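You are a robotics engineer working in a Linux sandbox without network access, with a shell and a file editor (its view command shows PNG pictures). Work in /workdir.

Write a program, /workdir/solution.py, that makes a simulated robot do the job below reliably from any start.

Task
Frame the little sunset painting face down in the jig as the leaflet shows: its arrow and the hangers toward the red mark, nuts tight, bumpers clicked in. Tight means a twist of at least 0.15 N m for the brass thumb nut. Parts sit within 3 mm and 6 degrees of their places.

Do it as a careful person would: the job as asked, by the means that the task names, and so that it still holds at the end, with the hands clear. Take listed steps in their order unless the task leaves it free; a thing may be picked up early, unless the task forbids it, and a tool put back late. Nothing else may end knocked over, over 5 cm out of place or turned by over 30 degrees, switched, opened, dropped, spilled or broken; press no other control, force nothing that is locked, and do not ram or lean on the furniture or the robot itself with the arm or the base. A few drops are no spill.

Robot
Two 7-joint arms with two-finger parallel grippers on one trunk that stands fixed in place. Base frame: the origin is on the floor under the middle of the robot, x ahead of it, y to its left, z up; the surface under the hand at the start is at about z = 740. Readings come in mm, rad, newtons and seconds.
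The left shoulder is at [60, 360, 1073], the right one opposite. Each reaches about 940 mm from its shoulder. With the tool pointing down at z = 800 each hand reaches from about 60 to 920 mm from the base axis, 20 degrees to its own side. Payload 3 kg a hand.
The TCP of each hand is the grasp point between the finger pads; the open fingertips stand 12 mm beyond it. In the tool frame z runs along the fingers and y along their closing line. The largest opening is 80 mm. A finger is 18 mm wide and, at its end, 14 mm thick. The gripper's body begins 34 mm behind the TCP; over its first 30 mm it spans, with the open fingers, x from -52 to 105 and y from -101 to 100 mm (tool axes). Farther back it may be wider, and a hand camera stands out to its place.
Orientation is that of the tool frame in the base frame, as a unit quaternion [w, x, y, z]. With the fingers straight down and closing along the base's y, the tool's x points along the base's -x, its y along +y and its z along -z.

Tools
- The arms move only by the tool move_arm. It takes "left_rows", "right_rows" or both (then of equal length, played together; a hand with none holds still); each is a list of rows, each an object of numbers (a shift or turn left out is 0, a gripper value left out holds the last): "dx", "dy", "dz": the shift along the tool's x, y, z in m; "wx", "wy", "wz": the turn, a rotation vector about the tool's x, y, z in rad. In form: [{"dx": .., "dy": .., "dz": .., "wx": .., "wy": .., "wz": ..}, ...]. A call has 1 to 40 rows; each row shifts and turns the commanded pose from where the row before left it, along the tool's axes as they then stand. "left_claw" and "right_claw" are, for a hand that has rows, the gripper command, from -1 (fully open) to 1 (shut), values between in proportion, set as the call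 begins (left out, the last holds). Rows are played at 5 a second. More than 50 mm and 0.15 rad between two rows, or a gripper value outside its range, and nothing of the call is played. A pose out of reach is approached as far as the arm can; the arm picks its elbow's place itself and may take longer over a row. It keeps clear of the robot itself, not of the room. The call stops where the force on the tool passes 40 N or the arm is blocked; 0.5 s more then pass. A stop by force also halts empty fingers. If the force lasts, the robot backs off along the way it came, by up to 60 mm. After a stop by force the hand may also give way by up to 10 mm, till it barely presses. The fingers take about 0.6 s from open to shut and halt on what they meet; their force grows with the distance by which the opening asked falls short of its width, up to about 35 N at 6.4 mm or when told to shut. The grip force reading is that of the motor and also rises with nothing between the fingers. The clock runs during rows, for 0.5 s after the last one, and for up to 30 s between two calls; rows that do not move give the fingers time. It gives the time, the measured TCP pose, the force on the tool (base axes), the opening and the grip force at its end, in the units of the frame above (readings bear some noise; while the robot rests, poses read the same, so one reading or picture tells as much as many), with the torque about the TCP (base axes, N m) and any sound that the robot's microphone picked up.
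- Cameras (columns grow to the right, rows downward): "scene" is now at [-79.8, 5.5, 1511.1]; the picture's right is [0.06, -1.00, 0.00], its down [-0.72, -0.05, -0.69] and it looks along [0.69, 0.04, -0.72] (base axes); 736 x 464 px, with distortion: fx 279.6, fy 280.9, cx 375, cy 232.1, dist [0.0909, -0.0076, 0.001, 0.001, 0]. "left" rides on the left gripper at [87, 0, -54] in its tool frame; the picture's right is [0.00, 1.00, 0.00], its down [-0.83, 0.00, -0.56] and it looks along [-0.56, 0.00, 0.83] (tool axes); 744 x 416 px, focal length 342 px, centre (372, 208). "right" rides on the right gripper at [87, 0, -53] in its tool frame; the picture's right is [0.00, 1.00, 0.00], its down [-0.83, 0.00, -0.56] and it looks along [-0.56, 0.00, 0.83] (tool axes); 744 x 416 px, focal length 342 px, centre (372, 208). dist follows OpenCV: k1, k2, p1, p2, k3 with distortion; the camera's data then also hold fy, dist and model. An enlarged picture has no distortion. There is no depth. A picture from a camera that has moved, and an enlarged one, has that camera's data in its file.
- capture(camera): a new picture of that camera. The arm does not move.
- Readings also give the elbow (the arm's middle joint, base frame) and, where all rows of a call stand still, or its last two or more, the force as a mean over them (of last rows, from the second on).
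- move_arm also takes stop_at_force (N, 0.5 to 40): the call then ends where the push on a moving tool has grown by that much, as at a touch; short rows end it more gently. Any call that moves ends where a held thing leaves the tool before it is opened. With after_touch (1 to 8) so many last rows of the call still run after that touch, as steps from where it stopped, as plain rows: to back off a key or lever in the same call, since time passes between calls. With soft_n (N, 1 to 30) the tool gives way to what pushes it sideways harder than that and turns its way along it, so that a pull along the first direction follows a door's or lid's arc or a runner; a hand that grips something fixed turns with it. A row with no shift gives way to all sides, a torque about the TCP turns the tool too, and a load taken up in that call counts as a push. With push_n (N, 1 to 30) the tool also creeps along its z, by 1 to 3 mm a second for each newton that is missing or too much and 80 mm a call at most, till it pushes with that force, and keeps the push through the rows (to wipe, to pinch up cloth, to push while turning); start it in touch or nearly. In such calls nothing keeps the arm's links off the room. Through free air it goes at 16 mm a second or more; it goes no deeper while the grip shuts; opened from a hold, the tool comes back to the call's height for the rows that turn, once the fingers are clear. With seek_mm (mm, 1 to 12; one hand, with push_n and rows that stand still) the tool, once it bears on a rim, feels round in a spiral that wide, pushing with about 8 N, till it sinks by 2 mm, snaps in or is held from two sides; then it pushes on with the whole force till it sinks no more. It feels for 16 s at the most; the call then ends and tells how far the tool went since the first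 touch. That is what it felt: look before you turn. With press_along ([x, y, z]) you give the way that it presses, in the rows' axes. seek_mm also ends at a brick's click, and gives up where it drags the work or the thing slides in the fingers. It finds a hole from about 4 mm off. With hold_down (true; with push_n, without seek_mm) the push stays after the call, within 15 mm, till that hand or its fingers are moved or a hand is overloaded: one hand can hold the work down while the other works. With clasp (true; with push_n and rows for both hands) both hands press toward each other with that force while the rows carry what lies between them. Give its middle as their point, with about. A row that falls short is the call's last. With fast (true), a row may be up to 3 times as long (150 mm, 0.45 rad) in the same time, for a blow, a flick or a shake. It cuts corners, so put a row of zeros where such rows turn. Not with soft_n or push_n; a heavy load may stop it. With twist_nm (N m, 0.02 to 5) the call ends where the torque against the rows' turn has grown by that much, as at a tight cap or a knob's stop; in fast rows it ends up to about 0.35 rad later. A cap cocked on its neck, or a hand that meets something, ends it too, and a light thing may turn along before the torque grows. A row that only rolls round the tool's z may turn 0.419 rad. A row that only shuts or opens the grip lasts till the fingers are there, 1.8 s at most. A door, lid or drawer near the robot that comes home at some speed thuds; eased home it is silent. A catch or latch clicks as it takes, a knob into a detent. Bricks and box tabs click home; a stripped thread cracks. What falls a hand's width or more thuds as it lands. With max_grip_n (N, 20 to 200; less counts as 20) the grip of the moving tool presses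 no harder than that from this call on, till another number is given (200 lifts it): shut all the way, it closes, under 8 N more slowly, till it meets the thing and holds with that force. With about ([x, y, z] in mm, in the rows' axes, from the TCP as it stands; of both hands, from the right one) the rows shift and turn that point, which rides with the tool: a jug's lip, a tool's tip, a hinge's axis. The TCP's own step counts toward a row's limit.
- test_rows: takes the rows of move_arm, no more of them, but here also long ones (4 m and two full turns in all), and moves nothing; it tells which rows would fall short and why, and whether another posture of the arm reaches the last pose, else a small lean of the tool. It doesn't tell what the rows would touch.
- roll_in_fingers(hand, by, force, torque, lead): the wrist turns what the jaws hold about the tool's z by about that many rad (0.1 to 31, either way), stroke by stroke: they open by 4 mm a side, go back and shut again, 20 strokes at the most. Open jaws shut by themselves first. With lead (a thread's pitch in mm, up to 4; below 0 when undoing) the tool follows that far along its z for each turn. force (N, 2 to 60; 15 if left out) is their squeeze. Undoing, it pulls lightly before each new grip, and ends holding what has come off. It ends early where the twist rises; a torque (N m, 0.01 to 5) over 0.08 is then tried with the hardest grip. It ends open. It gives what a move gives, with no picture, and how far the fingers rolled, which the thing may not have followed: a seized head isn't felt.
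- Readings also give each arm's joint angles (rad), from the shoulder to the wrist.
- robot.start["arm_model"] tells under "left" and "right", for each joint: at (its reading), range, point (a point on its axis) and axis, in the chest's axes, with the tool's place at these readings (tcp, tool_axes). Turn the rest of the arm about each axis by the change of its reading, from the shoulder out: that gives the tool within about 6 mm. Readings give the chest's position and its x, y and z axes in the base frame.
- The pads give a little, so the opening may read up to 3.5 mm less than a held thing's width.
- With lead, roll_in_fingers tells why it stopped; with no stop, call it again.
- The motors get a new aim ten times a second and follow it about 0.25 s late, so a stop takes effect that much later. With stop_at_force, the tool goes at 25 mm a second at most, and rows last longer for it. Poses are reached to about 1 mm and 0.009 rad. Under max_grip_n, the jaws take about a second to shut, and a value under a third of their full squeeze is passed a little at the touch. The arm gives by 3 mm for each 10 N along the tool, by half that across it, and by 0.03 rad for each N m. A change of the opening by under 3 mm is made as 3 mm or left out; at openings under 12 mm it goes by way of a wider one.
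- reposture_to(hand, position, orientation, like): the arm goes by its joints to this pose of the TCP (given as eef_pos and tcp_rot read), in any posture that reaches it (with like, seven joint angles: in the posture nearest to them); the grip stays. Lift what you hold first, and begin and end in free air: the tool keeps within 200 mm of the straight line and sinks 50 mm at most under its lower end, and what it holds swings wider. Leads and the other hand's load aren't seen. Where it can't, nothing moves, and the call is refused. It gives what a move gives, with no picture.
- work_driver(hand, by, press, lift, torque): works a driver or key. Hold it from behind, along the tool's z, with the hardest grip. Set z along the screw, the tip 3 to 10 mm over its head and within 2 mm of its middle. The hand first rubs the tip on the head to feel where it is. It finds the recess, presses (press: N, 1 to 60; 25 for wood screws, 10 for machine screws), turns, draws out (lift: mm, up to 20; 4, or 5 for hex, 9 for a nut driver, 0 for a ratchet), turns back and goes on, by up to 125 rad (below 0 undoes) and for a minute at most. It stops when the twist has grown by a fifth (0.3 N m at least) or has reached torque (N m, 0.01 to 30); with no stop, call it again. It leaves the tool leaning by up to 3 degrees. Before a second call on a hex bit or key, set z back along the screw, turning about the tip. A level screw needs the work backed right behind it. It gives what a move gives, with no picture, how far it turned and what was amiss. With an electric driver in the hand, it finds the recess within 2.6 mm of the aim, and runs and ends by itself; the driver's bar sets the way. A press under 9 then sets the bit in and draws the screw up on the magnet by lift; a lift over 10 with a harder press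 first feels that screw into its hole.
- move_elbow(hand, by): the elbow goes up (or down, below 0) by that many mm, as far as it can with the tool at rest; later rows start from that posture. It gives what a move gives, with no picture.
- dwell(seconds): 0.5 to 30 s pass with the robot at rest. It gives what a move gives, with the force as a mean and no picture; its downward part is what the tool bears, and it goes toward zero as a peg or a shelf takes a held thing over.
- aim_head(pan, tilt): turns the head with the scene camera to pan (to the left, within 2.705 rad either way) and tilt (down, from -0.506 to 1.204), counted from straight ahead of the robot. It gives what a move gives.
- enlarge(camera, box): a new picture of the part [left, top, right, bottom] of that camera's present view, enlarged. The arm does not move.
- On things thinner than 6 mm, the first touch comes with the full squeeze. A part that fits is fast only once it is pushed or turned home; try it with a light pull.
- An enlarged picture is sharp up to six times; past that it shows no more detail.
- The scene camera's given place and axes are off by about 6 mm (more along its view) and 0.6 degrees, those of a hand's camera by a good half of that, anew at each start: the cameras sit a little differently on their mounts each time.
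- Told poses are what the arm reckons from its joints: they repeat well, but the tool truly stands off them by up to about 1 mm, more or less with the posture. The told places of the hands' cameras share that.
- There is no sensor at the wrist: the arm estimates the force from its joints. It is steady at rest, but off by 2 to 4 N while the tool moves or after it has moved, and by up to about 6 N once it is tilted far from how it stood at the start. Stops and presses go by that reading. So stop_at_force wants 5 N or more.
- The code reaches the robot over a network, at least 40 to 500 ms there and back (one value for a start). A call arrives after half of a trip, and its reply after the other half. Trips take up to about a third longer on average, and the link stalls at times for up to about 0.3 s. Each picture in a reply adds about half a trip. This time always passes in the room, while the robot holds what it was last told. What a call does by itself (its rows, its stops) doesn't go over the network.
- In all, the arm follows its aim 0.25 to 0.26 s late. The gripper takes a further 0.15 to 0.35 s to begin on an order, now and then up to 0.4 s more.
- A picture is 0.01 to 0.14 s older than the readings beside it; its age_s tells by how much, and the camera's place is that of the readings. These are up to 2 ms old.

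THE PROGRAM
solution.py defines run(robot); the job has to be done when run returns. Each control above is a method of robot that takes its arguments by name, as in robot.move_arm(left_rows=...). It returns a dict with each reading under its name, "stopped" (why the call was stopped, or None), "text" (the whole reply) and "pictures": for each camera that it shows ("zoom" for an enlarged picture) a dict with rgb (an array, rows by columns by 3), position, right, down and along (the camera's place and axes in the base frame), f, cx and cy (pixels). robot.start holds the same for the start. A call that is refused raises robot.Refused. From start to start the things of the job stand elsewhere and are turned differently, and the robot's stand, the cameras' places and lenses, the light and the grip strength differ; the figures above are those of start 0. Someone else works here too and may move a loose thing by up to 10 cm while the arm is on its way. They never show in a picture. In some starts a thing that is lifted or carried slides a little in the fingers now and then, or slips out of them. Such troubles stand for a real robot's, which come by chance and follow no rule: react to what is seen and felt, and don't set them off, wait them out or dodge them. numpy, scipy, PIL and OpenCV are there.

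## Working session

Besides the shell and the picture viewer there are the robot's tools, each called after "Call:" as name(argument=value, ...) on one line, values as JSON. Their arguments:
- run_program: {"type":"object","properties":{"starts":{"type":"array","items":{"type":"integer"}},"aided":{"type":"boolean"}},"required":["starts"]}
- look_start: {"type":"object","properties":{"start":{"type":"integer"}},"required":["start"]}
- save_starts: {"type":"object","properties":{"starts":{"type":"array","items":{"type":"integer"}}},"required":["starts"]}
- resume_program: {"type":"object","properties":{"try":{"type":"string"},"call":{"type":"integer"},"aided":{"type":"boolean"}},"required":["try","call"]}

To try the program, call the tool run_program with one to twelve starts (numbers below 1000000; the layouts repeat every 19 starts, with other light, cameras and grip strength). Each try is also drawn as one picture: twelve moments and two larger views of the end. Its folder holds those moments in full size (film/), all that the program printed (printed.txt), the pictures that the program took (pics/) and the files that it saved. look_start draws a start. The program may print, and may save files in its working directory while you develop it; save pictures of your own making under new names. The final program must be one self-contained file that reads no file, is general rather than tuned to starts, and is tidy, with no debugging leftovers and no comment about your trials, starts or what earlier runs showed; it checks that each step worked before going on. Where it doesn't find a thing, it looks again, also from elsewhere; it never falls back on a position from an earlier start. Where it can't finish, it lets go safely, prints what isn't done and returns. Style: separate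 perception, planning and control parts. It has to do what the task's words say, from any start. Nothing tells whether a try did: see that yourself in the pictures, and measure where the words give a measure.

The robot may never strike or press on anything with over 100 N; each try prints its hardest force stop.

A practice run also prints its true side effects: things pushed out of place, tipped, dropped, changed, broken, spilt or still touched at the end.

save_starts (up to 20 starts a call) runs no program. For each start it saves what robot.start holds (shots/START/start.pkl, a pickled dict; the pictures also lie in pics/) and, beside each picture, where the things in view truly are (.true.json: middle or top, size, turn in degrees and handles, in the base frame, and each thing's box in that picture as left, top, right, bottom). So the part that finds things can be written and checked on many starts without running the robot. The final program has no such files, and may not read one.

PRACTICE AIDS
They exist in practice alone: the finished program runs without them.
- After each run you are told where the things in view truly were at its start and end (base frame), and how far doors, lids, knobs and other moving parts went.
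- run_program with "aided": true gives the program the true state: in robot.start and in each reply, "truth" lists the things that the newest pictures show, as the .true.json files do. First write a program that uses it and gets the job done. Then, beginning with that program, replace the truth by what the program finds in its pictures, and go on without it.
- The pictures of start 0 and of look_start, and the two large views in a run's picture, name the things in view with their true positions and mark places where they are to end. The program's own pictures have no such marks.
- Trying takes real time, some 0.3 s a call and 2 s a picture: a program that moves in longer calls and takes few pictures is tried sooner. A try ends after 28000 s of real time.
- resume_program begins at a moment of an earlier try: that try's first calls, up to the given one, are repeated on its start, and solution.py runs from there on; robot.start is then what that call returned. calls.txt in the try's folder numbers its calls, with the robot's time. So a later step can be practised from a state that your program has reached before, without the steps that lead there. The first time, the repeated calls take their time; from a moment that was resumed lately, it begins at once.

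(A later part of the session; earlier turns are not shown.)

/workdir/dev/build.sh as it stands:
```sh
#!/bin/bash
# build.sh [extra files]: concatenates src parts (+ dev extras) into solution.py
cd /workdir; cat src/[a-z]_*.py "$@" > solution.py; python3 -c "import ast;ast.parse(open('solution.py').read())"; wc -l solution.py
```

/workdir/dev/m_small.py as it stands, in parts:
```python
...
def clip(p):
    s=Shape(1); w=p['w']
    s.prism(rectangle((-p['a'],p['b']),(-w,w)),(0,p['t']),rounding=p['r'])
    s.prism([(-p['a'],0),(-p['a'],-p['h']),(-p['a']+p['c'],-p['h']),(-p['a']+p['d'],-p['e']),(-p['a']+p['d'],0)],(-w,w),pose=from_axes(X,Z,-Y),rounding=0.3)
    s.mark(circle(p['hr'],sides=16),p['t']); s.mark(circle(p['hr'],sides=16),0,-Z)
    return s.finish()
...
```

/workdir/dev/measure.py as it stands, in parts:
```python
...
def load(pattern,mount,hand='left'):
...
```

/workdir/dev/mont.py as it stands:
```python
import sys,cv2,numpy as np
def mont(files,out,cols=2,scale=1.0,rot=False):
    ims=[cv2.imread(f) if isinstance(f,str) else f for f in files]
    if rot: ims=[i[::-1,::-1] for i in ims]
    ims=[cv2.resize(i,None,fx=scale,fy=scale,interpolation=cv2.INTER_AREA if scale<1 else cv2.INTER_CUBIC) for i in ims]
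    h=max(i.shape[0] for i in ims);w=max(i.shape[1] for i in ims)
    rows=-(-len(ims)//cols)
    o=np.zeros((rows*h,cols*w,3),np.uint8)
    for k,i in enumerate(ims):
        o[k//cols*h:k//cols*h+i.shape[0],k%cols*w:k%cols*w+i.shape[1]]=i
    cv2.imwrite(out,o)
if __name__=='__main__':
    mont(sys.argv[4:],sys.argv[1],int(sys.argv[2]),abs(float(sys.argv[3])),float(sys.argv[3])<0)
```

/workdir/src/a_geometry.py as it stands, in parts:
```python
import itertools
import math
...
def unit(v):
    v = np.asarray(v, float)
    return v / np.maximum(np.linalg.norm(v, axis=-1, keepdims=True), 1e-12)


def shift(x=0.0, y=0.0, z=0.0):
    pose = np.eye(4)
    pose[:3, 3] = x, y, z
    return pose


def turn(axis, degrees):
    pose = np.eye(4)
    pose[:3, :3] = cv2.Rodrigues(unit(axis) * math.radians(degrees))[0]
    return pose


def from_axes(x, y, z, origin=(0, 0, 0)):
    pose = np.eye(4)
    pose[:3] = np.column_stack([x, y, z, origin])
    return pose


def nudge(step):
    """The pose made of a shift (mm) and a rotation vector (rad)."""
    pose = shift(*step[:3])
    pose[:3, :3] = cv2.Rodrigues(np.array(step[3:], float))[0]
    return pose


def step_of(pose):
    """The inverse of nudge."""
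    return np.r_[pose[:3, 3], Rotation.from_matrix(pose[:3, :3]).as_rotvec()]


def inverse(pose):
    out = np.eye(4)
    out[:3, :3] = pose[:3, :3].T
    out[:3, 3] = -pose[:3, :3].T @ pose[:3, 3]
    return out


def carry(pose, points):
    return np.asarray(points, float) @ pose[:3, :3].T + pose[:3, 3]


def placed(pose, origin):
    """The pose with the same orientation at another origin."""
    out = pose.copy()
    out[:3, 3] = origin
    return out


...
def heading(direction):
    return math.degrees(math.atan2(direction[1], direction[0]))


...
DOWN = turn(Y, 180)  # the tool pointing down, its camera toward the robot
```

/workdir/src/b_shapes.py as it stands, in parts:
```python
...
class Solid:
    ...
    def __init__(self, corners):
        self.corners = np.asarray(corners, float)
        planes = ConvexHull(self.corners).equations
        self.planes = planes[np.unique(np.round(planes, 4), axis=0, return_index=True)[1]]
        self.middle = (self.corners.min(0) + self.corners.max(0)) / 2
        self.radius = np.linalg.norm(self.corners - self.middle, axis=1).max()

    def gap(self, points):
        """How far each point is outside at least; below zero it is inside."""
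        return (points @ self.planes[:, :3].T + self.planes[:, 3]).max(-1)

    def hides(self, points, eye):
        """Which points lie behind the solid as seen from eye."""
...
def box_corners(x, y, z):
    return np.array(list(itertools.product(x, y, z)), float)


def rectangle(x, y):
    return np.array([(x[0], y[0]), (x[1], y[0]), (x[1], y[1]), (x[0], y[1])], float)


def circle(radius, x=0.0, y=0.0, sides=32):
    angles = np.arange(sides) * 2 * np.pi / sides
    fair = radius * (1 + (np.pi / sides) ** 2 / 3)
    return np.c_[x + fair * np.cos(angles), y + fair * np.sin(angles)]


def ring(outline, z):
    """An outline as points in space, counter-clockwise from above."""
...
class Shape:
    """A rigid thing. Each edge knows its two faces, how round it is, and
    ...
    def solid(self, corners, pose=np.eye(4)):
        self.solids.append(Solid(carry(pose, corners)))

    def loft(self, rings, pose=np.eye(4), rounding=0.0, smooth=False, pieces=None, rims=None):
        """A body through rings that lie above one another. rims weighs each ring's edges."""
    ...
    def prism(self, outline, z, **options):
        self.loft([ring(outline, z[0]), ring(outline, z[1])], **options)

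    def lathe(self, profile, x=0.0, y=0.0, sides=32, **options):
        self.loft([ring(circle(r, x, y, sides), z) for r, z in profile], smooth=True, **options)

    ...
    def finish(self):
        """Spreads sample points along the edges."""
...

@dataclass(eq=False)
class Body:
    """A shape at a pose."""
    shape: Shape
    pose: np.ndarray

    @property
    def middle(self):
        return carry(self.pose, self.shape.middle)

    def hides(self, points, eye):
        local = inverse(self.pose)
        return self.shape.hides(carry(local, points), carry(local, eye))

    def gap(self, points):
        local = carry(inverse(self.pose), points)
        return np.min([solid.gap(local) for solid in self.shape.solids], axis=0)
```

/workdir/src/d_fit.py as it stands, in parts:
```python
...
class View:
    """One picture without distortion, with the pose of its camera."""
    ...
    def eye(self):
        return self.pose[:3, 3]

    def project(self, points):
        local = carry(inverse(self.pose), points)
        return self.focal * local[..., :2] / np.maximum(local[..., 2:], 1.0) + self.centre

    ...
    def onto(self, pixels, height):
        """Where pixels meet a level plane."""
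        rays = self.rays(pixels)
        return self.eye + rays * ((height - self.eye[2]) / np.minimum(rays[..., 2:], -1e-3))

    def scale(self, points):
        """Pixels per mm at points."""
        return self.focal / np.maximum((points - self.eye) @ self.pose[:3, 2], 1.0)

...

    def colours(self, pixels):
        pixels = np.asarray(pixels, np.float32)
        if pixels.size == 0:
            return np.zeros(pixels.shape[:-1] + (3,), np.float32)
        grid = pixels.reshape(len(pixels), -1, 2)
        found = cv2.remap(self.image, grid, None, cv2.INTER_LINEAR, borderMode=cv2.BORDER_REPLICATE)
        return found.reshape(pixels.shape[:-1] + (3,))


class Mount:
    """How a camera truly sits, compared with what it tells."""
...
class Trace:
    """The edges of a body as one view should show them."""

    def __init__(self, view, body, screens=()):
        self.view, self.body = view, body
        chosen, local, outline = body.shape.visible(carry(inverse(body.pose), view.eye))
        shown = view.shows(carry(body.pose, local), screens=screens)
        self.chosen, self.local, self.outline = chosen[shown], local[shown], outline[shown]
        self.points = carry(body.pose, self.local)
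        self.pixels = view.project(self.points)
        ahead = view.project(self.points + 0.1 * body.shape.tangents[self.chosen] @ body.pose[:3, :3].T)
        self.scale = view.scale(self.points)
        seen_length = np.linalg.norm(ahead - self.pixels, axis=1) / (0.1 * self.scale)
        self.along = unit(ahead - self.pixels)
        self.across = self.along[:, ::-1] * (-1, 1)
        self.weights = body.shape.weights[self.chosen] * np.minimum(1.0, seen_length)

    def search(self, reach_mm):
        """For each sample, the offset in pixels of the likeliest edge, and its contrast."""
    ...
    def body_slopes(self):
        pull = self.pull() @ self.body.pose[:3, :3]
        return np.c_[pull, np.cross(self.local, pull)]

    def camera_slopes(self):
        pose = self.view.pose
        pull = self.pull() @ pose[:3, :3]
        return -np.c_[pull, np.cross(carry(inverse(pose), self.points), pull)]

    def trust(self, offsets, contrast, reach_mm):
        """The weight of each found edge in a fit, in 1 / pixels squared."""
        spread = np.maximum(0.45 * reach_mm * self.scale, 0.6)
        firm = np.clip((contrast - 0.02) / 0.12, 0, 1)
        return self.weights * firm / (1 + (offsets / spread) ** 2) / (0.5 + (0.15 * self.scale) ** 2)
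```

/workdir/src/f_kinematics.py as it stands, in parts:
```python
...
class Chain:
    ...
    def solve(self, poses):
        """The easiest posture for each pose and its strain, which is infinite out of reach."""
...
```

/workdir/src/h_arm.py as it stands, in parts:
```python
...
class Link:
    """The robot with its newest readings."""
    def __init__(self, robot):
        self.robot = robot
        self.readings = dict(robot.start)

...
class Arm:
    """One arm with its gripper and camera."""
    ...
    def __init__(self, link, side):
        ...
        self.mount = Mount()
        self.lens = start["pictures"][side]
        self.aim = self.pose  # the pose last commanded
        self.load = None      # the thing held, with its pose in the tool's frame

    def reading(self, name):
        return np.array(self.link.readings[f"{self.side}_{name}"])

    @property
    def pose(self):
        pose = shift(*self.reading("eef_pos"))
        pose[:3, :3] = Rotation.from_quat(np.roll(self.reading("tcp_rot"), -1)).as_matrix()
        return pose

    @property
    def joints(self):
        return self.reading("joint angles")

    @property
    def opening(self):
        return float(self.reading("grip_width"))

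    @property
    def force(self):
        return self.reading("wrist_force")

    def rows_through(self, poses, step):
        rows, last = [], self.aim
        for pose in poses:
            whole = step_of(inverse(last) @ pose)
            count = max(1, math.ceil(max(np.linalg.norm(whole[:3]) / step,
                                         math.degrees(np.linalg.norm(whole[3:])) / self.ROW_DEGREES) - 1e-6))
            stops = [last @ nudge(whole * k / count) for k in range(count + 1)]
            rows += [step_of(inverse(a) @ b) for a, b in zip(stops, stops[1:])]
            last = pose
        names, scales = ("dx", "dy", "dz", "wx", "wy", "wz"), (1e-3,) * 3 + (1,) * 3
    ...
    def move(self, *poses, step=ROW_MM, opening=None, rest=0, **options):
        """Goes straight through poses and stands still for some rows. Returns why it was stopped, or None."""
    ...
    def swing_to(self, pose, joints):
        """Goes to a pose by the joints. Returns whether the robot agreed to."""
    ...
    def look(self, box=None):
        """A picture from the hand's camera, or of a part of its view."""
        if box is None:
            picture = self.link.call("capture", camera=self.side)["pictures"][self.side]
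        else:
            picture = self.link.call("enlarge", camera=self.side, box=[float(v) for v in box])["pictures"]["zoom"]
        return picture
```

View /workdir/pics/m.png

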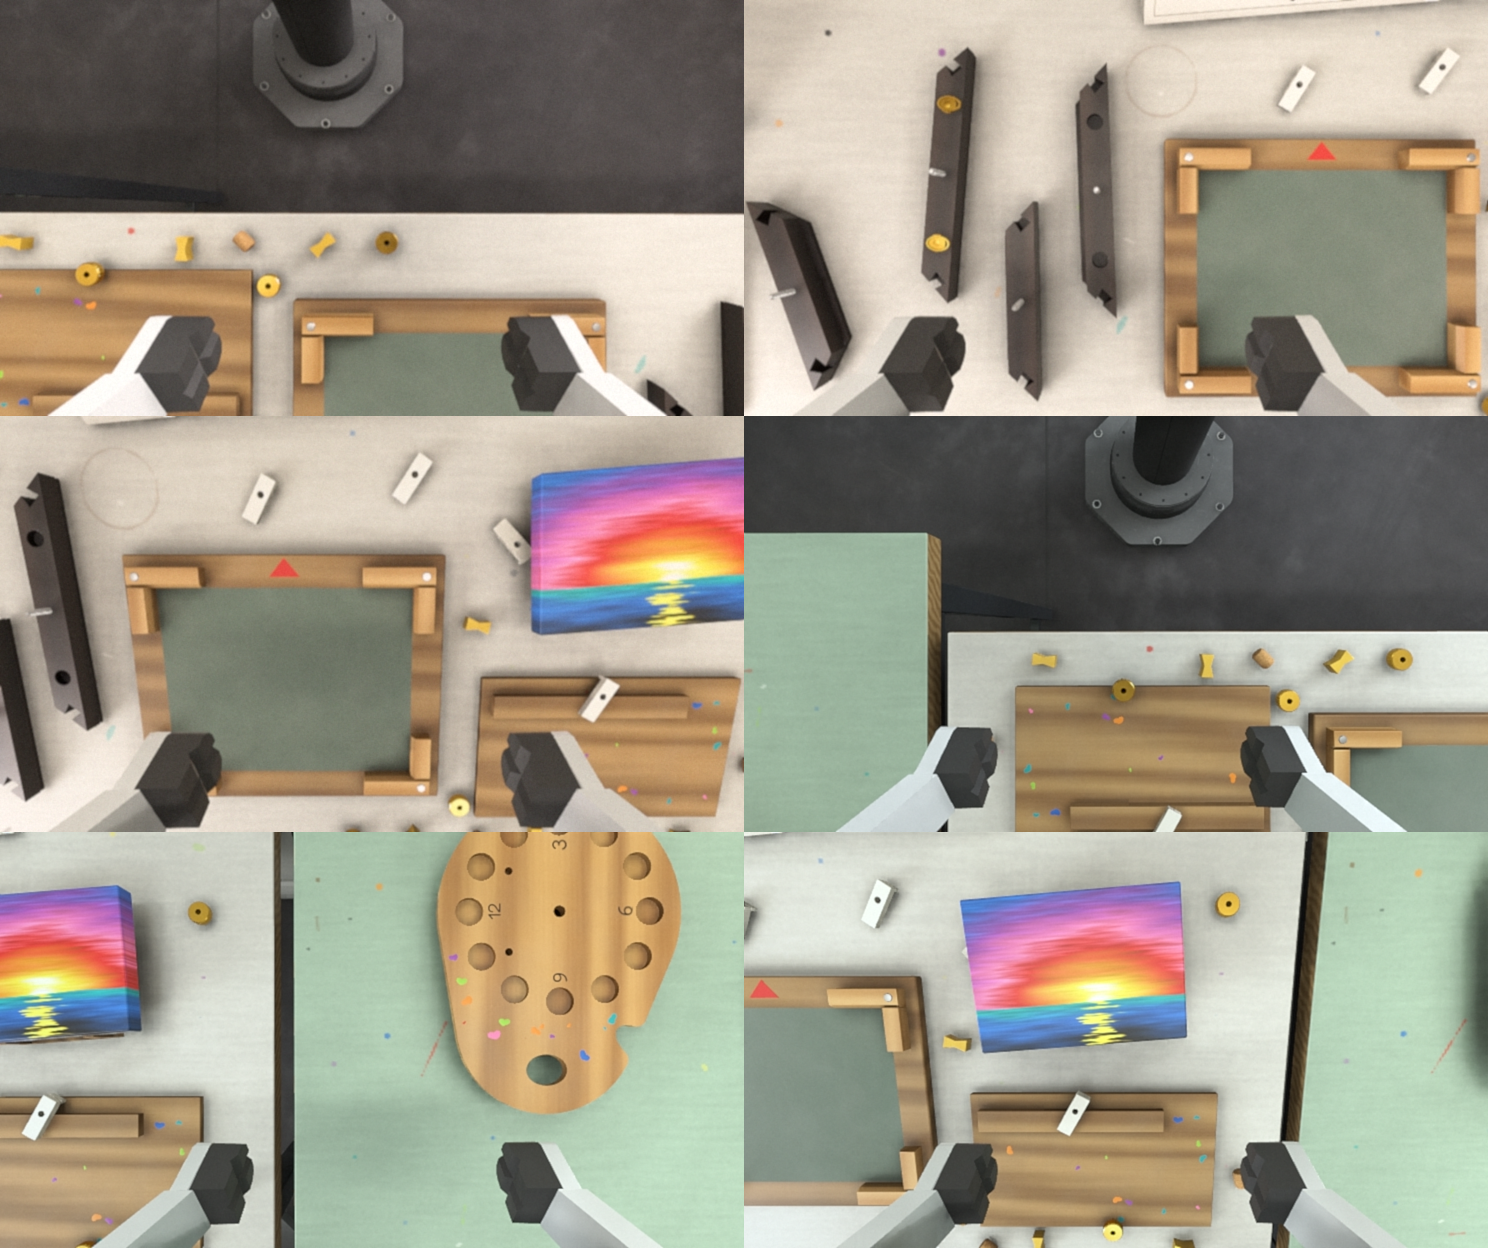

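```bash
cd /workdir; python3 - <<'E'
import pickle
print({k:round(float(v),2) for k,v in pickle.load(open('dev/cal17.pkl','rb'))[2].items()})
E
python3 - <<'E'
import re
s=open('/workdir/src/b_shapes.py').read()
s=s.replace('''    def gap(self, points):
        """How far each point is outside at least; below zero it is inside."""
        return (points @ self.planes[:, :3].T + self.planes[:, 3]).max(-1)

''','''    def gap(self, points):
        """How far each point is outside at least; below zero it is inside."""
        return (self.planes[:, :3] @ points.T + self.planes[:, 3:]).max(0)

''')
s=s[:s.index('    def gap(self, points):\n        local = carry(inverse(self.pose), points)')]+'''    @property
    def corners(self):
        return carry(self.pose, self.shape.corners)

    def gap(self, points, beyond=30.0):
        """The least distance of points from the body, or beyond if they are all farther."""
        local, least = carry(inverse(self.pose), points), beyond
        local = local[np.all((local > self.shape.low - beyond) & (local < self.shape.high + beyond), axis=1)]
        if len(local):
            least = min(least, *(solid.gap(local).min() for solid in self.shape.solids))
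        return least

    def clearance(self, other, beyond=30.0):
        if np.linalg.norm(self.middle - other.middle) > self.shape.radius + other.shape.radius + beyond:
            return beyond
        return min(self.gap(carry(other.pose, other.shape.feelers), beyond),
                   other.gap(carry(self.pose, self.shape.feelers), beyond))


'''
s=s.replace('''        self.middle = (self.corners.min(0) + self.corners.max(0)) / 2
        self.radius = np.linalg.norm(self.corners - self.middle, axis=1).max()
        return self
''','''        self.low, self.high = self.corners.min(0), self.corners.max(0)
        self.middle = (self.low + self.high) / 2
        self.radius = np.linalg.norm(self.corners - self.middle, axis=1).max()
        points = np.vstack([self.corners, self.sharp_points])
        self.feelers = points[np.unique(np.round(points / 1.5), axis=0, return_index=True)[1]]
        return self
''')
open('/workdir/src/b_shapes.py','w').write(s)
E
cat > src/c_parts.py <<'E'
# =============================================================================
# The kit and the hand. A part's z points up once it is built in.
# =============================================================================

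SIDEWAYS = from_axes(X, Z, -Y)  # lays an outline drawn in x and z out along y
JIG_THICKNESS = 12.0
FRAME_HALF = np.array([90.0, 115.5])
BAR_WIDTH, BAR_HEIGHT, LIP_HEIGHT = 25.9, 20.2, 4.2
STUD_INSET, STUD_TOP = 12.9, 41.0
POCKET_INSET = 21.5  # from the frame's corner along the mitre
HOLE_OFFSET = 62.0
PAINTING_HALF, PAINTING_THICKNESS = np.array([63.5, 89.0]), 16.0
FINGER_TIP = 10.8


def jig_shape():
    """Origin in the middle of the felt, x toward the red mark."""
    shape = Shape(4)
    shape.prism(rectangle((-120.2, 120.2), (-145.3, 145.3)), (-JIG_THICKNESS, 0), rounding=1, rims=(0, 1))
    shape.mark(rectangle((-90.6, 90.6), (-116.2, 116.2)), 0)
    shape.mark([(100, -14.2), (117.2, 0), (100, 14.2)], 0, weight=3)
    for sx, sy in itertools.product((-1, 1), repeat=2):
        for inner, sign, span, pose in ((91.0, sx, (-sy * 71.2, -sy * 133.9), SIDEWAYS),
                                        (116.55, sy, (sx * 50.6, sx * 91), from_axes(Y, Z, X))):
            profile = np.array([(0, 0), (17.5, 0), (17.5, 12.8), (3, 12.8), (0, 8)]) + (inner, 0)
            shape.prism(profile * (sign, 1), sorted(span), pose=pose)
        shape.mark(circle(3.8, sx * 100.5, sy * 126.1, 16), 13.3)
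    return shape.finish()


def bar_shape(half, holes=False, hangers=False):
    """Origin in the middle of the outer lower edge, y toward the inside of the frame."""
    shape = Shape(2.5)
    corner, along, into = np.array([half, 0]), unit([-1, 1]), unit([-1, -1])
    pocket = corner + along * POCKET_INSET
    end = np.array([corner, pocket - 3.86 * along, pocket - 6.56 * along + 11.15 * into,
                    pocket + 6.56 * along + 11.15 * into, pocket + 3.86 * along, corner + (-BAR_WIDTH, BAR_WIDTH)])
    shape.prism(np.vstack([end, end[::-1] * (-1, 1)]), (LIP_HEIGHT, BAR_HEIGHT), rims=(0.3, 1))
    shape.prism([(half, 0), (half - 32, 32), (32 - half, 32), (-half, 0)], (0, LIP_HEIGHT),
                rounding=1, rims=(1, 0.3))
    shape.lathe([(2.5, BAR_HEIGHT), (2.5, STUD_TOP - 2), (1.2, STUD_TOP)], 0, STUD_INSET, 12, rims=(1, 0, 0.5))
    for side in (-1, 1):
        if holes:
            shape.mark(circle(7.27, side * HOLE_OFFSET, STUD_INSET), BAR_HEIGHT)
        if hangers:
            shape.solid(box_corners((side * 52, side * 72), (3, 23), (BAR_HEIGHT, BAR_HEIGHT + 5)))
    return shape.finish()


def peg_shape():
    shape = Shape(1)
    shape.prism([(0, -3.2), (11, -6), (11, 6), (0, 3.2), (-11, 6), (-11, -6)], (-6.5, 6.5),
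                rounding=0.4, pieces=((0, 1, 2, 3), (3, 4, 5, 0)))
    return shape.finish()


def clip_shape():
    """Origin under the hole, x toward the long end."""
    shape = Shape(1)
    shape.prism(rectangle((-16.7, 25.3), (-7, 7)), (0, 5.7), rounding=0.4)
    shape.prism([(-16.7, 0), (-16.7, -5.3), (-14.9, -5.3), (-13.6, -2), (-13.6, 0)], (-7, 7),
                pose=SIDEWAYS, rounding=0.3)
    shape.mark(circle(3, sides=16), 5.7, weight=2)
    shape.mark(circle(3, sides=16), 0, -Z, weight=2)
    return shape.finish()


def nut_shape():
    """Origin under the boss."""
    shape = Shape(1)
    shape.lathe([(10.3, 3.2), (10.9, 3.8), (10.9, 10.4), (10.3, 11)], rims=(1, 0.3, 0.3, 1))
    shape.lathe([(4.75, 0), (5.35, 0.6), (5.35, 3.2)], sides=24, rims=(1, 0.3, 0.5))
    shape.mark(circle(2.86, sides=16), 11, weight=2)
    shape.mark(circle(3.46, sides=16), 0, -Z, weight=2)
    return shape.finish()


def bumper_shape():
    shape = Shape(1)
    shape.lathe([(6, -8.5), (7, -7.5), (7, 7.5), (6, 8.5)], sides=24, rims=(1, 0.3, 0.3, 1))
    return shape.finish()


def painting_shape():
    """Origin in the middle of the painted face, z toward its back, x along the arrow."""
    shape = Shape(4)
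    shape.prism(rectangle(*np.outer(PAINTING_HALF, (-1, 1))), (0, PAINTING_THICKNESS), rounding=0.6)
    return shape.finish()


def rack_shape():
    shape = Shape(3)
    shape.prism(rectangle((-60, 60), (-50, 50)), (0, 8), rounding=0.5)
    for side in (-1, 1):
        shape.prism(rectangle((-56, 56), (side * 36.3, side * 46.7)), (8, 32), rounding=0.5, rims=(0.5, 1))
    return shape.finish()


def board_shape():
    shape = Shape(4)
    shape.prism(rectangle((-75, 75), (-125, 125)), (0, 8), rounding=1, rims=(0.3, 1))
    shape.prism(rectangle((38, 60), (-70, 115)), (8, 16), rounding=0.5, rims=(0.5, 1))
    return shape.finish()


@functools.lru_cache(maxsize=None)
def finger_shape(opening, margin=0.0):
    """Both fingers in the tool's frame, grown by a margin."""
    shape = Shape(2)
    half, tip = 8.6 + margin, FINGER_TIP + margin
    pad = [(half, -6.5), (half, tip - 2), (half - 2, tip), (2 - half, tip), (-half, tip - 2), (-half, -6.5)]
    for side in (-1, 1):
        def span(inner, outer):
            return sorted(side * (opening / 2 + np.array([inner - margin, outer + margin])))
        shape.prism(pad, [-y for y in span(0, 14.5)[::-1]], pose=SIDEWAYS)
        shape.loft([ring(rectangle((-half - 3, half + 3), span(16, 29)), -33),
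                    ring(rectangle((-half, half), span(7, 15.5)), -6.5)])
    return shape.finish()


def palm_shape():
    """The gripper's body with camera and wrist, in the tool's frame."""
    shape = Shape(4)
    shape.loft([ring(rectangle((-27, 27), (-101, 101)), -98), ring(rectangle((-22, 22), (-101, 101)), -46),
                ring(rectangle((-15, 15), (-98, 98)), -33)])
    shape.prism(rectangle((-53, -20), (-22, 22)), (-82, -45))
    shape.prism([(20, -82), (85, -82), (105, -67), (85, -45), (67, -58), (20, -70)], (-19, 19), pose=SIDEWAYS)
    shape.prism(circle(50, sides=8), (-240, -98))
    return shape.finish()


JIG, RACK, BOARD, PALM = jig_shape(), rack_shape(), board_shape(), palm_shape()
HANGER_BAR = bar_shape(FRAME_HALF[1], hangers=True)
DRILLED_BAR = bar_shape(FRAME_HALF[1], holes=True)
SHORT_BAR = bar_shape(FRAME_HALF[0])
PEG, CLIP, NUT, BUMPER, PAINTING = peg_shape(), clip_shape(), nut_shape(), bumper_shape(), painting_shape()
CAMERA = from_axes(Y, unit([-0.8267, 0, -0.5627]), unit([-0.5627, 0, 0.8267]), (86.6, 0, -54))  # in the tool's frame


E
sed -i 's/^import itertools/import functools\nimport itertools/' src/a_geometry.py
python3 - <<'E'
s=open('/workdir/src/d_fit.py').read()
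s=s.replace('''    def __init__(self, view, body, screens=()):
        self.view, self.body = view, body
''','''    def __init__(self, view, body, screens=(), slack=0.0):
        self.view, self.body = view, body
''').replace('''        self.weights = body.shape.weights[self.chosen] * np.minimum(1.0, seen_length)
''','''        self.weights = body.shape.weights[self.chosen] * np.minimum(1.0, seen_length)
        self.pixels = self.pixels + slack * self.scale[:, None]
''')
s=s.rstrip('\n')+'''


@dataclass
class Prior:
    """What is known of a pose beforehand: its spread along and about some axes, in mm and degrees."""
    pose: np.ndarray
    along: tuple = (30, 30, 30)
    about: tuple = (30, 30, 30)
    axes: np.ndarray = field(default_factory=lambda: np.eye(3))

    def terms(self, body):
        """The normal equations that pull a step of the body toward the prior."""
        rotation, middle = body.pose[:3, :3], body.shape.middle
        error = np.r_[body.middle - carry(self.pose, middle),
                      Rotation.from_matrix(rotation @ self.pose[:3, :3].T).as_rotvec()]
        slopes = np.kron(np.eye(2), rotation)
        slopes[:3, 3:] = rotation @ np.cross(np.eye(3), middle).T
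        whiten = np.kron(np.eye(2), self.axes.T) / np.r_[self.along, np.radians(self.about)][:, None]
        slopes = whiten @ slopes
        return slopes.T @ slopes, -slopes.T @ whiten @ error


def lying(pose, height=0.3):
    """The prior of a thing that lies on a level surface."""
    return Prior(pose, (50, 50, height), (0.02, 0.02, 60))


@dataclass
class Match:
    """A body fitted to views. support is the share of its edges that show, evidence their length in mm."""
    body: Body
    support: float
    evidence: float
    supports: list


def fit(body, views, reaches, prior=None, screens=(), play=0.0, mounts=()):
    """Moves a copy of body, and the given mounts, till its edges lie on those in the views.
    Each view may slide by about play mm, as the arm is not quite where it tells."""
    body, prior = Body(body.shape, body.pose), prior or Prior(body.pose)
    first = 6 + 6 * len(mounts)
    slacks = np.zeros((len(views), 2))
    for reach in reaches:
        normal = np.diag(np.r_[np.zeros(6), np.tile([1 / 25] * 3 + [1e4] * 3, len(mounts)),
                               np.full(slacks.size, 1 / max(play, 1e-3) ** 2)])
        right = -np.diag(normal) * np.concatenate(
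            [np.zeros(6), *(step_of(mount.correction) for mount in mounts), slacks.ravel()])
        normal[:6, :6], right[:6] = prior.terms(body)
        for k, view in enumerate(views):
            trace = Trace(view, body, screens, slacks[k])
            offsets, contrast = trace.search(reach)
            slopes = np.zeros((len(offsets), len(right)))
            slopes[:, :6] = trace.body_slopes()
            slopes[:, first + 2 * k:first + 2 * k + 2] = trace.across * trace.scale[:, None]
            if view.mount in mounts:
                slopes[:, 6 + 6 * mounts.index(view.mount):][:, :6] = trace.camera_slopes()
            weighted = slopes.T * trace.trust(offsets, contrast, reach)
            normal += weighted @ slopes
            right += weighted @ offsets
        step = np.linalg.solve(normal, right)
        body.pose = body.pose @ nudge(step[:6])
        for k, mount in enumerate(mounts):
            mount.correction = mount.correction @ nudge(step[6 + 6 * k:12 + 6 * k])
        slacks += step[first:].reshape(-1, 2)
    shown, expected = np.transpose([Trace(view, body, screens, slack).agreement()
                                    for view, slack in zip(views, slacks)])
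    return Match(body, shown.sum() / max(expected.sum(), 1e-6), shown.sum(), shown / np.maximum(expected, 1e-6))


'''
s=s.replace('''

@dataclass
class Prior:''','''
    def agreement(self):
        """The length of the edges that show where they should, and the length that should show."""
        offsets, contrast = self.search(0.9)
        near = np.exp(-0.5 * (offsets / np.hypot(0.3 * self.scale, 0.5)) ** 2)
        lengths = self.weights * self.body.shape.spacing * np.where(self.outline, 1.0, 0.6)
        return np.sum(lengths * near * np.clip((contrast - 0.025) / 0.06, 0, 1)), lengths.sum()


@dataclass
class Prior:''')
open('/workdir/src/d_fit.py','w').write(s)
E
cat > src/e_detect.py <<'E'
# =============================================================================
# Perception: finding things.
# =============================================================================

def blobs(mask, least):
    """The pixels of each patch of a mask that has at least so many."""
    count, labels, stats, _ = cv2.connectedComponentsWithStats(mask.astype(np.uint8))
    return [np.argwhere(labels == k)[:, ::-1] for k in range(1, count) if stats[k, cv2.CC_STAT_AREA] >= least]


def opened(mask, size):
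    return cv2.morphologyEx(mask.astype(np.uint8), cv2.MORPH_OPEN, np.ones((size, size), np.uint8))


def footprint(view, pixels, height):
    """The smallest rectangle round pixels on a level plane: its pose, x along its short side, and its sides."""
    (x, y), sides, angle = cv2.minAreaRect(view.onto(pixels, height)[:, :2].astype(np.float32))
    return shift(x, y, height) @ turn(Z, angle + 90 * (sides[0] > sides[1])), sorted(sides)


def find_jig(view, height):
    """The jig, found by its green felt."""
    red, green, blue = view.balanced.transpose(2, 0, 1)
    matches = []
    for pixels in blobs(opened((green > 1.02 * red) & (green > 1.05 * blue) & (green < 0.75), 5), 3000):
        pose, sides = footprint(view, pixels, height)
        if 130 < sides[0] < 230 and 170 < sides[1] < 290:
            for guess in (pose, pose @ turn(Z, 180)):
                match = fit(Body(JIG, guess), [view], (14, 10, 8, 6, 4, 3, 2, 1.5), lying(guess, 10))
                mark = view.tints(carry(match.body.pose, [(106, 0, 0)]))[0]
                if match.support > 0.3 and mark[0] > 2 * mark[1]:
                    matches.append(match)
    return max(matches, key=lambda match: match.support).body if matches else None


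E
python3 - <<'E'
s=open('/workdir/src/d_fit.py').read()
s=s.replace('''    def colours(self, pixels):''','''    @functools.cached_property
    def white(self):
        """The colour of the bright grey things in the picture."""
        pixels = self.image[::4, ::4].reshape(-1, 3)
        grey = pixels[pixels.min(1) > 0.72 * pixels.max(1)]
        if len(grey) < 50:
            return np.full(3, 220.0)
        return np.median(grey[grey.min(1) >= np.percentile(grey.min(1), 80)], axis=0)

    @property
    def balanced(self):
        return self.image / self.white.astype(np.float32)

    def tints(self, points):
        """The colours at points, as shares of white."""
        return self.colours(self.project(points)) / self.white

    def colours(self, pixels):''')
open('/workdir/src/d_fit.py','w').write(s)
s=open('/workdir/src/h_arm.py').read()
s=s[:s.index('        return picture\n')]+'''        view = View(picture, self.mount)
        view.screens.append(Body(finger_shape(round(self.opening), 1.2), view.pose @ inverse(CAMERA)))
        return view


'''
open('/workdir/src/h_arm.py','w').write(s)
E
cat > dev/lib.py <<'E'
import sys,glob,pickle,time
sys.path.insert(0,'/workdir/dev')
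from mont import mont
for f in sorted(glob.glob('/workdir/src/[a-z]_*.py')): exec(compile(open(f).read(),f,'exec'))
np.set_printoptions(linewidth=200,precision=2,suppress=True)
def mkview(p,mounts):
    v=View(dict(p,rgb=cv2.imdecode(p['rgb'],1)),mounts[p['side']]); v.p=p
    v.screens.append(Body(finger_shape(round(p['opening']),1.2),v.pose@inverse(CAMERA))); return v
def draw(v,bodies,crop=None,k=1,gain=1.0,screens=()):
    im=np.clip(255*(v.rgb[:,:,::-1]/255)**(1/gain),0,255).astype(np.uint8)
    im=cv2.resize(im,None,fx=k,fy=k,interpolation=cv2.INTER_CUBIC)
    for b in bodies:
        for p in Trace(v,b,[o for o in list(bodies)+list(screens) if o is not b]).pixels:
            x,y=np.round((p+0.5)*k-0.5).astype(int); im[y:y+1,x:x+1]=(255,0,0); cv2.circle(im,(x,y),1,(255,60,0),-1) if k>1 else None
    if crop is not None:
        c=np.round(v.project(np.array(crop[0]))*k).astype(int); w,h=crop[1:]
        c=np.clip(c,(w,h),np.array(im.shape[1::-1])-(w,h)); im=im[c[1]-h:c[1]+h,c[0]-w:c[0]+w]
    return im
def ps(T): return f"{T[:3,3].round(2)} {Rotation.from_matrix(T[:3,:3]).as_euler('ZYX',degrees=True).round(1)}"
E
cat > /tmp/t.py <<'E'
exec(open('/workdir/dev/lib.py').read())
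p,t=pickle.load(open('/workdir/runs/010_start0/survey.pkl','rb'))
m={'left':Mount(),'right':Mount()}
vs=[mkview(x,m) for x in p if x['box'] is None]
for v in vs:
    t=time.time(); j=find_jig(v,752); print(v.white, j and ps(j.pose), time.time()-t)
E
python3 /tmp/t.py
```

```text
{'bx': 120.31, 'by': 145.28, 'bh': 12.0, 'br': 2.32, 'fx': 90.74, 'fy': 116.2, 'fz': 0.0, 't0': 100.0, 't1': 117.22, 'tw': 14.19, 'tz': 0.25, 'blocks': 1.0, 'h': 12.99, 'cw': 3.02, 'ch': 4.93, 'ax0': 91.02, 'ax1': 108.39, 'ay0': 71.15, 'ay1': 133.82, 'cy0': 116.52, 'cy1': 133.86, 'cx0': 50.67, 'cx1': 90.93, 'sr': 3.78, 'sx': 100.45, 'sy': 125.97, 'sz': 0.34}
[235.6  224.5  210.06] None 0.014638423919677734
[209.54 199.57 187.62] None 0.007840394973754883
[245.6  234.24 220.5 ] None 0.00565028190612793
[254.34 252.14 240.07] None 0.00511622428894043
[235.83 224.04 208.83] [674.53 208.33 759.54] [0. 0. 0.] 0.09206342697143555
[223.99 212.59 196.74] [676.24 208.61 759.95] [-0.1  0.  -0. ] 0.0873408317565918
[194.98 198.76 189.14] None 0.006642818450927734
[164.43 189.14 167.73] None 0.005536794662475586
[210.13 214.61 204.3 ] None 0.00514984130859375
[223.64 228.33 218.05] None 0.006761312484741211
```

```bash
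cd /workdir; cat > dev/x_survey.py <<'E'
import pickle,time,json
np.set_printoptions(linewidth=200,precision=2,suppress=True)
def sight(target,dist,yaw,lean):
    camera=turn(Z,yaw)@turn(Y,34.24-lean)@DOWN@CAMERA
    return placed(camera,target)@shift(0,0,-dist)@inverse(CAMERA)
def run(robot):
    link=Link(robot); arms={s:Arm(link,s) for s in ('left','right')}
    pics=[]; truth={}
    def shot(a,tag,box=None):
        v=a.look(box); p=link.readings['pictures']['zoom' if box else a.side]; p=dict(p,side=a.side,tool=a.pose,opening=a.opening,box=box,tag=tag)
        p['rgb']=cv2.imencode('.png',p['rgb'])[1]; pics.append(p)
        tr=link.readings.get('truth') or []
        for t in (tr['things'] if isinstance(tr,dict) else tr): truth[(t['name'],tuple(t['centre']))]=t
        return v
    def visit(a,target,dist,opts,tag,zooms=True):
        tools=np.array([sight(target,dist,y,l) for y,l,c in opts]); q,st=a.chain.solve(tools)
        cost=st+np.array([o[2] for o in opts])+0.1*np.abs(q-a.joints).max(1); k=np.argmin(cost)
        if not np.isfinite(cost[k]): print('no',tag); return
        if not a.swing_to(tools[k],q[k]): print('fail',tag)
        a.move(rest=2); v=shot(a,tag)
        if zooms:
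            for u in (0,1):
                for w in (0,1): shot(a,tag,(u*344,w*192,u*344+400,w*192+224))
        return v
    def park(o):
        P=shift(330,np.sign(o.chain.points[0,1])*520,1050)@DOWN; q,st=o.chain.solve(P); o.swing_to(P,q[0])
    L,R=arms['left'],arms['right']
    park(R)
    v=visit(L,(600,100,750),470,[(0,15,0)],'first',False)
    jig=find_jig(v,752)
    if jig is None:
        v=visit(L,(560,50,750),450,[(180,-10,0)],'first',False); jig=find_jig(v,752)
    J=jig.pose; print(J[:3,3].round(),round(heading(J[:3,0]),1))
    top=lambda f:[(f,l,(l/15)**2) for l in (-30,-20,-10,0,10,20,30)]
    for a,near,far,cal in ((L,(60,400),(400,60),((-90,35),(-25,45))),(R,(-420,-180),(-420,-180),((90,40),(25,45)))):
        if a is L:
            visit(a,carry(J,(330,0,50)),420,[(y,l,abs(l-45)/20+abs(y)/40) for y in (-30,0) for l in (35,45,55)],'leaflet',False)
            for dy in near: visit(a,carry(J,(-80,dy,-7)),330,top(0),f'near{dy}')
            for dy in far: visit(a,carry(J,(100,dy,-7)),330,top(180),f'far{dy}')
        else:
            park(L)
            for dy in near[::-1]: visit(a,carry(J,(-80,dy,-7)),330,top(0),f'near{dy}')
            for dy in far: visit(a,carry(J,(100,dy,-7)),330,top(180),f'far{dy}')
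        for y0,l0 in cal: visit(a,carry(J,(0,0,0)),290,[(y0+dy,l0+dl,abs(dy)/20+abs(dl)/10) for dy in (-20,0,20) for dl in (0,10,20)],f'cal{y0}',False)
    pickle.dump((pics,list(truth.values())),open('survey.pkl','wb'))
    print(len(truth))
E
dev/build.sh dev/x_survey.py
```

```text
910 solution.py
```

Call:
run_program(starts=[0,1,2,3], aided=true)

```text
start 0: the program ran to its end; ended at 64 s after 76 calls; force stops 0; side effects: none; picture: runs/011_start0/film.png
truly, at the start (base frame, mm): hanger frame bar middle [761.0, 553.0, 760.0], turned -4.0 degrees; drilled frame bar middle [746.0, 415.0, 760.0], turned 2.0 degrees; short frame bar middle [646.0, 483.0, 760.0], turned 1.0 degrees; short frame bar middle [657.0, 680.0, 760.0], turned -160.0 degrees; yellow bow-tie peg middle [730.0, 28.0, 746.0], turned -102.0 degrees; white canvas clip middle [843.0, 225.0, 743.0], turned 60.0 degrees; yellow bow-tie peg middle [508.0, -43.0, 746.0], turned -2.0 degrees; white canvas clip middle [661.0, -86.0, 756.0], turned 61.0 degrees; yellow bow-tie peg middle [504.0, 87.0, 746.0], turned -48.0 degrees; white canvas clip middle [806.0, -2.0, 743.0], turned -48.0 degrees; yellow bow-tie peg middle [502.0, -201.0, 746.0], turned 83.0 degrees; white canvas clip middle [860.0, 91.0, 743.0], turned 56.0 degrees; little sunset painting middle [798.0, -96.0, 780.0], turned -86.0 degrees; brass thumb nut middle [542.0, 37.0, 745.0], turned -169.0 degrees; brass thumb nut middle [530.0, -124.0, 753.0], turned -139.0 degrees; brass thumb nut middle [858.0, -230.0, 745.0], turned 33.0 degrees
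truly, at the end (base frame, mm): hanger frame bar middle [761.0, 553.0, 760.0], turned -4.0 degrees; drilled frame bar middle [746.0, 415.0, 760.0], turned 2.0 degrees; short frame bar middle [646.0, 483.0, 760.0], turned 1.0 degrees; short frame bar middle [657.0, 680.0, 760.0], turned -160.0 degrees; yellow bow-tie peg middle [730.0, 28.0, 746.0], turned -102.0 degrees; white canvas clip middle [843.0, 225.0, 743.0], turned 60.0 degrees; yellow bow-tie peg middle [508.0, -43.0, 746.0], turned -2.0 degrees; white canvas clip middle [661.0, -86.0, 756.0], turned 61.0 degrees; yellow bow-tie peg middle [504.0, 87.0, 746.0], turned -48.0 degrees; white canvas clip middle [806.0, -2.0, 743.0], turned -48.0 degrees; yellow bow-tie peg middle [502.0, -201.0, 746.0], turned 83.0 degrees; white canvas clip middle [860.0, 91.0, 743.0], turned 56.0 degrees; little sunset painting middle [798.0, -96.0, 780.0], turned -86.0 degrees; brass thumb nut middle [542.0, 37.0, 745.0], turned -169.0 degrees; brass thumb nut middle [530.0, -124.0, 753.0], turned -139.0 degrees; brass thumb nut middle [858.0, -230.0, 745.0], turned 33.0 degrees
[674. 201. 760.] 0.0
18

start 1: the program ran to its end; ended at 68 s after 76 calls; force stops 0; side effects: none; picture: runs/011_start1/film.png
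truly, at the start (base frame, mm): hanger frame bar middle [621.0, 428.0, 760.0], turned 1.0 degrees; drilled frame bar middle [580.0, 306.0, 760.0], turned 175.0 degrees; short frame bar middle [562.0, 366.0, 760.0], turned 2.0 degrees; short frame bar middle [612.0, 567.0, 760.0], turned 145.0 degrees; yellow bow-tie peg middle [588.0, -319.0, 746.0], turned 92.0 degrees; white canvas clip middle [603.0, 33.0, 755.0], turned 49.0 degrees; yellow bow-tie peg middle [424.0, -105.0, 754.0], turned 104.0 degrees; white canvas clip middle [495.0, -51.0, 745.0], turned 97.0 degrees; yellow bow-tie peg middle [670.0, -89.0, 746.0], turned -171.0 degrees; white canvas clip middle [431.0, -49.0, 743.0], turned 109.0 degrees; yellow bow-tie peg middle [594.0, -59.0, 746.0], turned -167.0 degrees; white canvas clip middle [587.0, 131.0, 755.0], turned 29.0 degrees; little sunset painting middle [700.0, -192.0, 780.0], turned -77.0 degrees; brass thumb nut middle [616.0, -95.0, 745.0], turned -180.0 degrees; brass thumb nut middle [436.0, 36.0, 745.0], turned 126.0 degrees; brass thumb nut middle [638.0, -329.0, 745.0], turned 45.0 degrees
truly, at the end (base frame, mm): hanger frame bar middle [621.0, 428.0, 760.0], turned 1.0 degrees; drilled frame bar middle [580.0, 306.0, 760.0], turned 175.0 degrees; short frame bar middle [562.0, 366.0, 760.0], turned 2.0 degrees; short frame bar middle [612.0, 567.0, 760.0], turned 145.0 degrees; yellow bow-tie peg middle [588.0, -319.0, 746.0], turned 92.0 degrees; white canvas clip middle [603.0, 33.0, 755.0], turned 49.0 degrees; yellow bow-tie peg middle [424.0, -105.0, 754.0], turned 104.0 degrees; white canvas clip middle [495.0, -51.0, 745.0], turned 97.0 degrees; yellow bow-tie peg middle [670.0, -89.0, 746.0], turned -171.0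 degrees; white canvas clip middle [431.0, -49.0, 743.0], turned 109.0 degrees; yellow bow-tie peg middle [594.0, -59.0, 746.0], turned -167.0 degrees; white canvas clip middle [587.0, 131.0, 755.0], turned 29.0 degrees; little sunset painting middle [700.0, -192.0, 780.0], turned -77.0 degrees; brass thumb nut middle [616.0, -95.0, 745.0], turned -180.0 degrees; brass thumb nut middle [436.0, 36.0, 745.0], turned 126.0 degrees; brass thumb nut middle [638.0, -329.0, 745.0], turned 45.0 degrees
[577. 105. 754.] -0.1
16

start 2: the program ran to its end; ended at 69 s after 76 calls; force stops 0; side effects: none; picture: runs/011_start2/film.png
truly, at the start (base frame, mm): hanger frame bar middle [630.0, 457.0, 760.0], turned 2.0 degrees; drilled frame bar middle [703.0, 296.0, 760.0], turned -8.0 degrees; short frame bar middle [732.0, 371.0, 760.0], turned -1.0 degrees; short frame bar middle [732.0, 552.0, 760.0], turned -23.0 degrees; yellow bow-tie peg middle [836.0, 27.0, 746.0], turned 113.0 degrees; white canvas clip middle [830.0, -59.0, 743.0], turned -72.0 degrees; yellow bow-tie peg middle [535.0, -190.0, 754.0], turned 39.0 degrees; white canvas clip middle [499.0, 80.0, 743.0], turned -108.0 degrees; yellow bow-tie peg middle [673.0, -387.0, 746.0], turned 33.0 degrees; white canvas clip middle [512.0, 19.0, 743.0], turned 159.0 degrees; yellow bow-tie peg middle [615.0, -109.0, 754.0], turned 93.0 degrees; white canvas clip middle [571.0, -183.0, 751.0], turned 171.0 degrees; little sunset painting middle [791.0, -208.0, 780.0], turned -91.0 degrees; brass thumb nut middle [509.0, 158.0, 745.0], turned -74.0 degrees; brass thumb nut middle [833.0, 72.0, 745.0], turned 10.0 degrees; brass thumb nut middle [663.0, -308.0, 753.0], turned -166.0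 degrees
truly, at the end (base frame, mm): hanger frame bar middle [630.0, 457.0, 760.0], turned 2.0 degrees; drilled frame bar middle [703.0, 296.0, 760.0], turned -8.0 degrees; short frame bar middle [732.0, 371.0, 760.0], turned -1.0 degrees; short frame bar middle [732.0, 552.0, 760.0], turned -23.0 degrees; yellow bow-tie peg middle [836.0, 27.0, 746.0], turned 113.0 degrees; white canvas clip middle [830.0, -59.0, 743.0], turned -72.0 degrees; yellow bow-tie peg middle [535.0, -190.0, 754.0], turned 39.0 degrees; white canvas clip middle [499.0, 80.0, 743.0], turned -108.0 degrees; yellow bow-tie peg middle [673.0, -387.0, 746.0], turned 33.0 degrees; white canvas clip middle [512.0, 19.0, 743.0], turned 159.0 degrees; yellow bow-tie peg middle [615.0, -109.0, 754.0], turned 93.0 degrees; white canvas clip middle [571.0, -183.0, 751.0], turned 171.0 degrees; little sunset painting middle [791.0, -208.0, 780.0], turned -91.0 degrees; brass thumb nut middle [509.0, 158.0, 745.0], turned -74.0 degrees; brass thumb nut middle [833.0, 72.0, 745.0], turned 10.0 degrees; brass thumb nut middle [663.0, -308.0, 753.0], turned -166.0 degrees
[674. 108. 752.] -0.2
16

start 3: the program ran to its end; ended at 97 s after 76 calls; force stops 0; side effects: none; picture: runs/011_start3/film.png
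truly, at the start (base frame, mm): hanger frame bar middle [526.0, 439.0, 760.0], turned -35.0 degrees; drilled frame bar middle [513.0, 314.0, 760.0], turned -2.0 degrees; short frame bar middle [692.0, 202.0, 760.0], turned 85.0 degrees; short frame bar middle [636.0, 575.0, 760.0], turned 170.0 degrees; yellow bow-tie peg middle [468.0, -246.0, 754.0], turned 117.0 degrees; white canvas clip middle [502.0, 110.0, 755.0], turned 168.0 degrees; yellow bow-tie peg middle [434.0, -252.0, 754.0], turned 103.0 degrees; white canvas clip middle [586.0, 75.0, 755.0], turned -58.0 degrees; yellow bow-tie peg middle [692.0, -77.0, 746.0], turned -46.0 degrees; white canvas clip middle [540.0, -367.0, 743.0], turned 117.0 degrees; yellow bow-tie peg middle [487.0, -308.0, 754.0], turned -98.0 degrees; white canvas clip middle [347.0, -193.0, 743.0], turned -53.0 degrees; little sunset painting middle [656.0, -223.0, 780.0], turned -83.0 degrees; brass thumb nut middle [467.0, -169.0, 753.0], turned 102.0 degrees; brass thumb nut middle [581.0, -87.0, 745.0], turned -118.0 degrees; brass thumb nut middle [445.0, -65.0, 745.0], turned 171.0 degrees
truly, at the end (base frame, mm): hanger frame bar middle [526.0, 439.0, 760.0], turned -35.0 degrees; drilled frame bar middle [513.0, 314.0, 760.0], turned -2.0 degrees; short frame bar middle [692.0, 202.0, 760.0], turned 85.0 degrees; short frame bar middle [636.0, 575.0, 760.0], turned 170.0 degrees; yellow bow-tie peg middle [468.0, -246.0, 754.0], turned 117.0 degrees; white canvas clip middle [502.0, 110.0, 755.0], turned 168.0 degrees; yellow bow-tie peg middle [434.0, -252.0, 754.0], turned 103.0 degrees; white canvas clip middle [586.0, 75.0, 755.0], turned -58.0 degrees; yellow bow-tie peg middle [692.0, -77.0, 746.0],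 turned -46.0 degrees; white canvas clip middle [540.0, -367.0, 743.0], turned 117.0 degrees; yellow bow-tie peg middle [487.0, -308.0, 754.0], turned -98.0 degrees; white canvas clip middle [347.0, -193.0, 743.0], turned -53.0 degrees; little sunset painting middle [656.0, -223.0, 780.0], turned -83.0 degrees; brass thumb nut middle [467.0, -169.0, 753.0], turned 102.0 degrees; brass thumb nut middle [581.0, -87.0, 745.0], turned -118.0 degrees; brass thumb nut middle [445.0, -65.0, 745.0], turned 171.0 degrees
[528. 111. 754.] -0.1
16
```

```bash
cd /workdir; cat >> dev/lib.py <<'E'
def survey(s):
    f=sorted(glob.glob(f'/workdir/runs/*_start{s}/survey.pkl'))[-1]
    p,t=pickle.load(open(f,'rb')); m={'left':Mount(),'right':Mount()}
    return [mkview(x,m) for x in p],m,t
E
cat > /tmp/t.py <<'E'
exec(open('/workdir/dev/lib.py').read())
ims=[]
for s in range(4):
    vs,m,tr=survey(s); wide=[v for v in vs if v.p['box'] is None]
    j=find_jig(wide[0],752); t=time.time(); ms=list(m.values())
    r=fit(j,wide,(10,8,6,4,3,2,1.5),lying(j.pose,10),mounts=ms,play=0.3)
    r=fit(r.body,vs,(1.5,1,.7,.7),lying(r.body.pose,10),mounts=ms,play=0.3)
    print(s,ps(r.body.pose),round(r.support,2),[step_of(x.correction)*[1,1,1,57,57,57] for x in ms],round(time.time()-t,1))
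    r=fit(r.body,wide,(1.5,1,.7,.7),lying(r.body.pose,10),mounts=ms,play=0.3)
    print(s,ps(r.body.pose),round(r.support,2),[step_of(x.correction)*[1,1,1,57,57,57] for x in ms],r.supports)
    ims.append(draw(wide[1],[r.body]))
mont(ims,'/workdir/pics/m.png',2,-1 and 1,True)
E
python3 /tmp/t.py
```

```text
0 [674.82 204.81 753.47] [0. 0. 0.] 0.6 [array([ 2.56,  1.8 ,  6.15,  0.35,  0.16, -0.05]), array([-2.44, -3.07, -5.24, -0.1 ,  0.32,  0.22])] 0.9
0 [674.86 205.26 753.32] [ 0. -0.  0.] 0.66 [array([ 2.7 ,  1.81,  6.39,  0.33,  0.17, -0.07]), array([-0.4 , -1.44, -7.41,  0.12,  0.  ,  0.25])] [0.63 0.   0.71 0.62 0.63 0.73 0.71 0.72 0.61 0.84 0.43 0.38 0.68 0.76]
1 [575.56 104.99 751.77] [ 0.  0. -0.] 0.75 [array([ 1.61, -0.12,  2.58,  0.23, -0.22, -0.15]), array([-0.67,  1.45, -2.43, -0.03, -0.15, -0.16])] 0.9
1 [575.62 104.98 751.5 ] [ 0. -0. -0.] 0.74 [array([ 1.72, -0.36,  2.82,  0.2 , -0.24, -0.15]), array([-0.56,  1.45, -2.23, -0.02, -0.15, -0.15])] [0.7  0.   0.76 0.76 0.7  0.64 0.76 0.77 0.74 0.84 0.83 0.62 0.81 0.82]
2 [675.03 105.18 753.54] [0.  0.  0.1] 0.61 [array([-1.41,  2.39, -2.12,  0.24, -0.19, -0.3 ]), array([ 2.61,  0.54, -4.9 , -0.23, -0.41, -0.03])] 0.9
2 [674.95 105.17 753.65] [0.  0.1 0.1] 0.61 [array([-1.53,  2.58, -2.31,  0.24, -0.18, -0.27]), array([ 2.58, -0.21, -5.39, -0.38, -0.36, -0.09])] [0.68 0.58 0.8  0.81 0.35 0.46 0.79 0.79 0.44 0.41 0.83 0.66 0.39 0.44]
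3 [525.31 108.15 754.87] [ 0.1 -0.1 -0. ] 0.46 [array([-0.04, -1.91, -1.31,  0.23, -0.26, -0.21]), array([ 1.38,  2.09,  0.56, -0.09, -0.1 ,  0.  ])] 0.9
3 [525.31 108.07 754.63] [ 0.1 -0.1 -0. ] 0.48 [array([ 0.03, -1.97, -1.06,  0.26, -0.26, -0.2 ]), array([ 0.67,  1.13,  1.04, -0.28,  0.01,  0.02])] [0.74 0.77 0.78 0.81 0.55 0.34 0.31 0.77 0.19 0.16 0.66 0.51 0.35 0.19]
```

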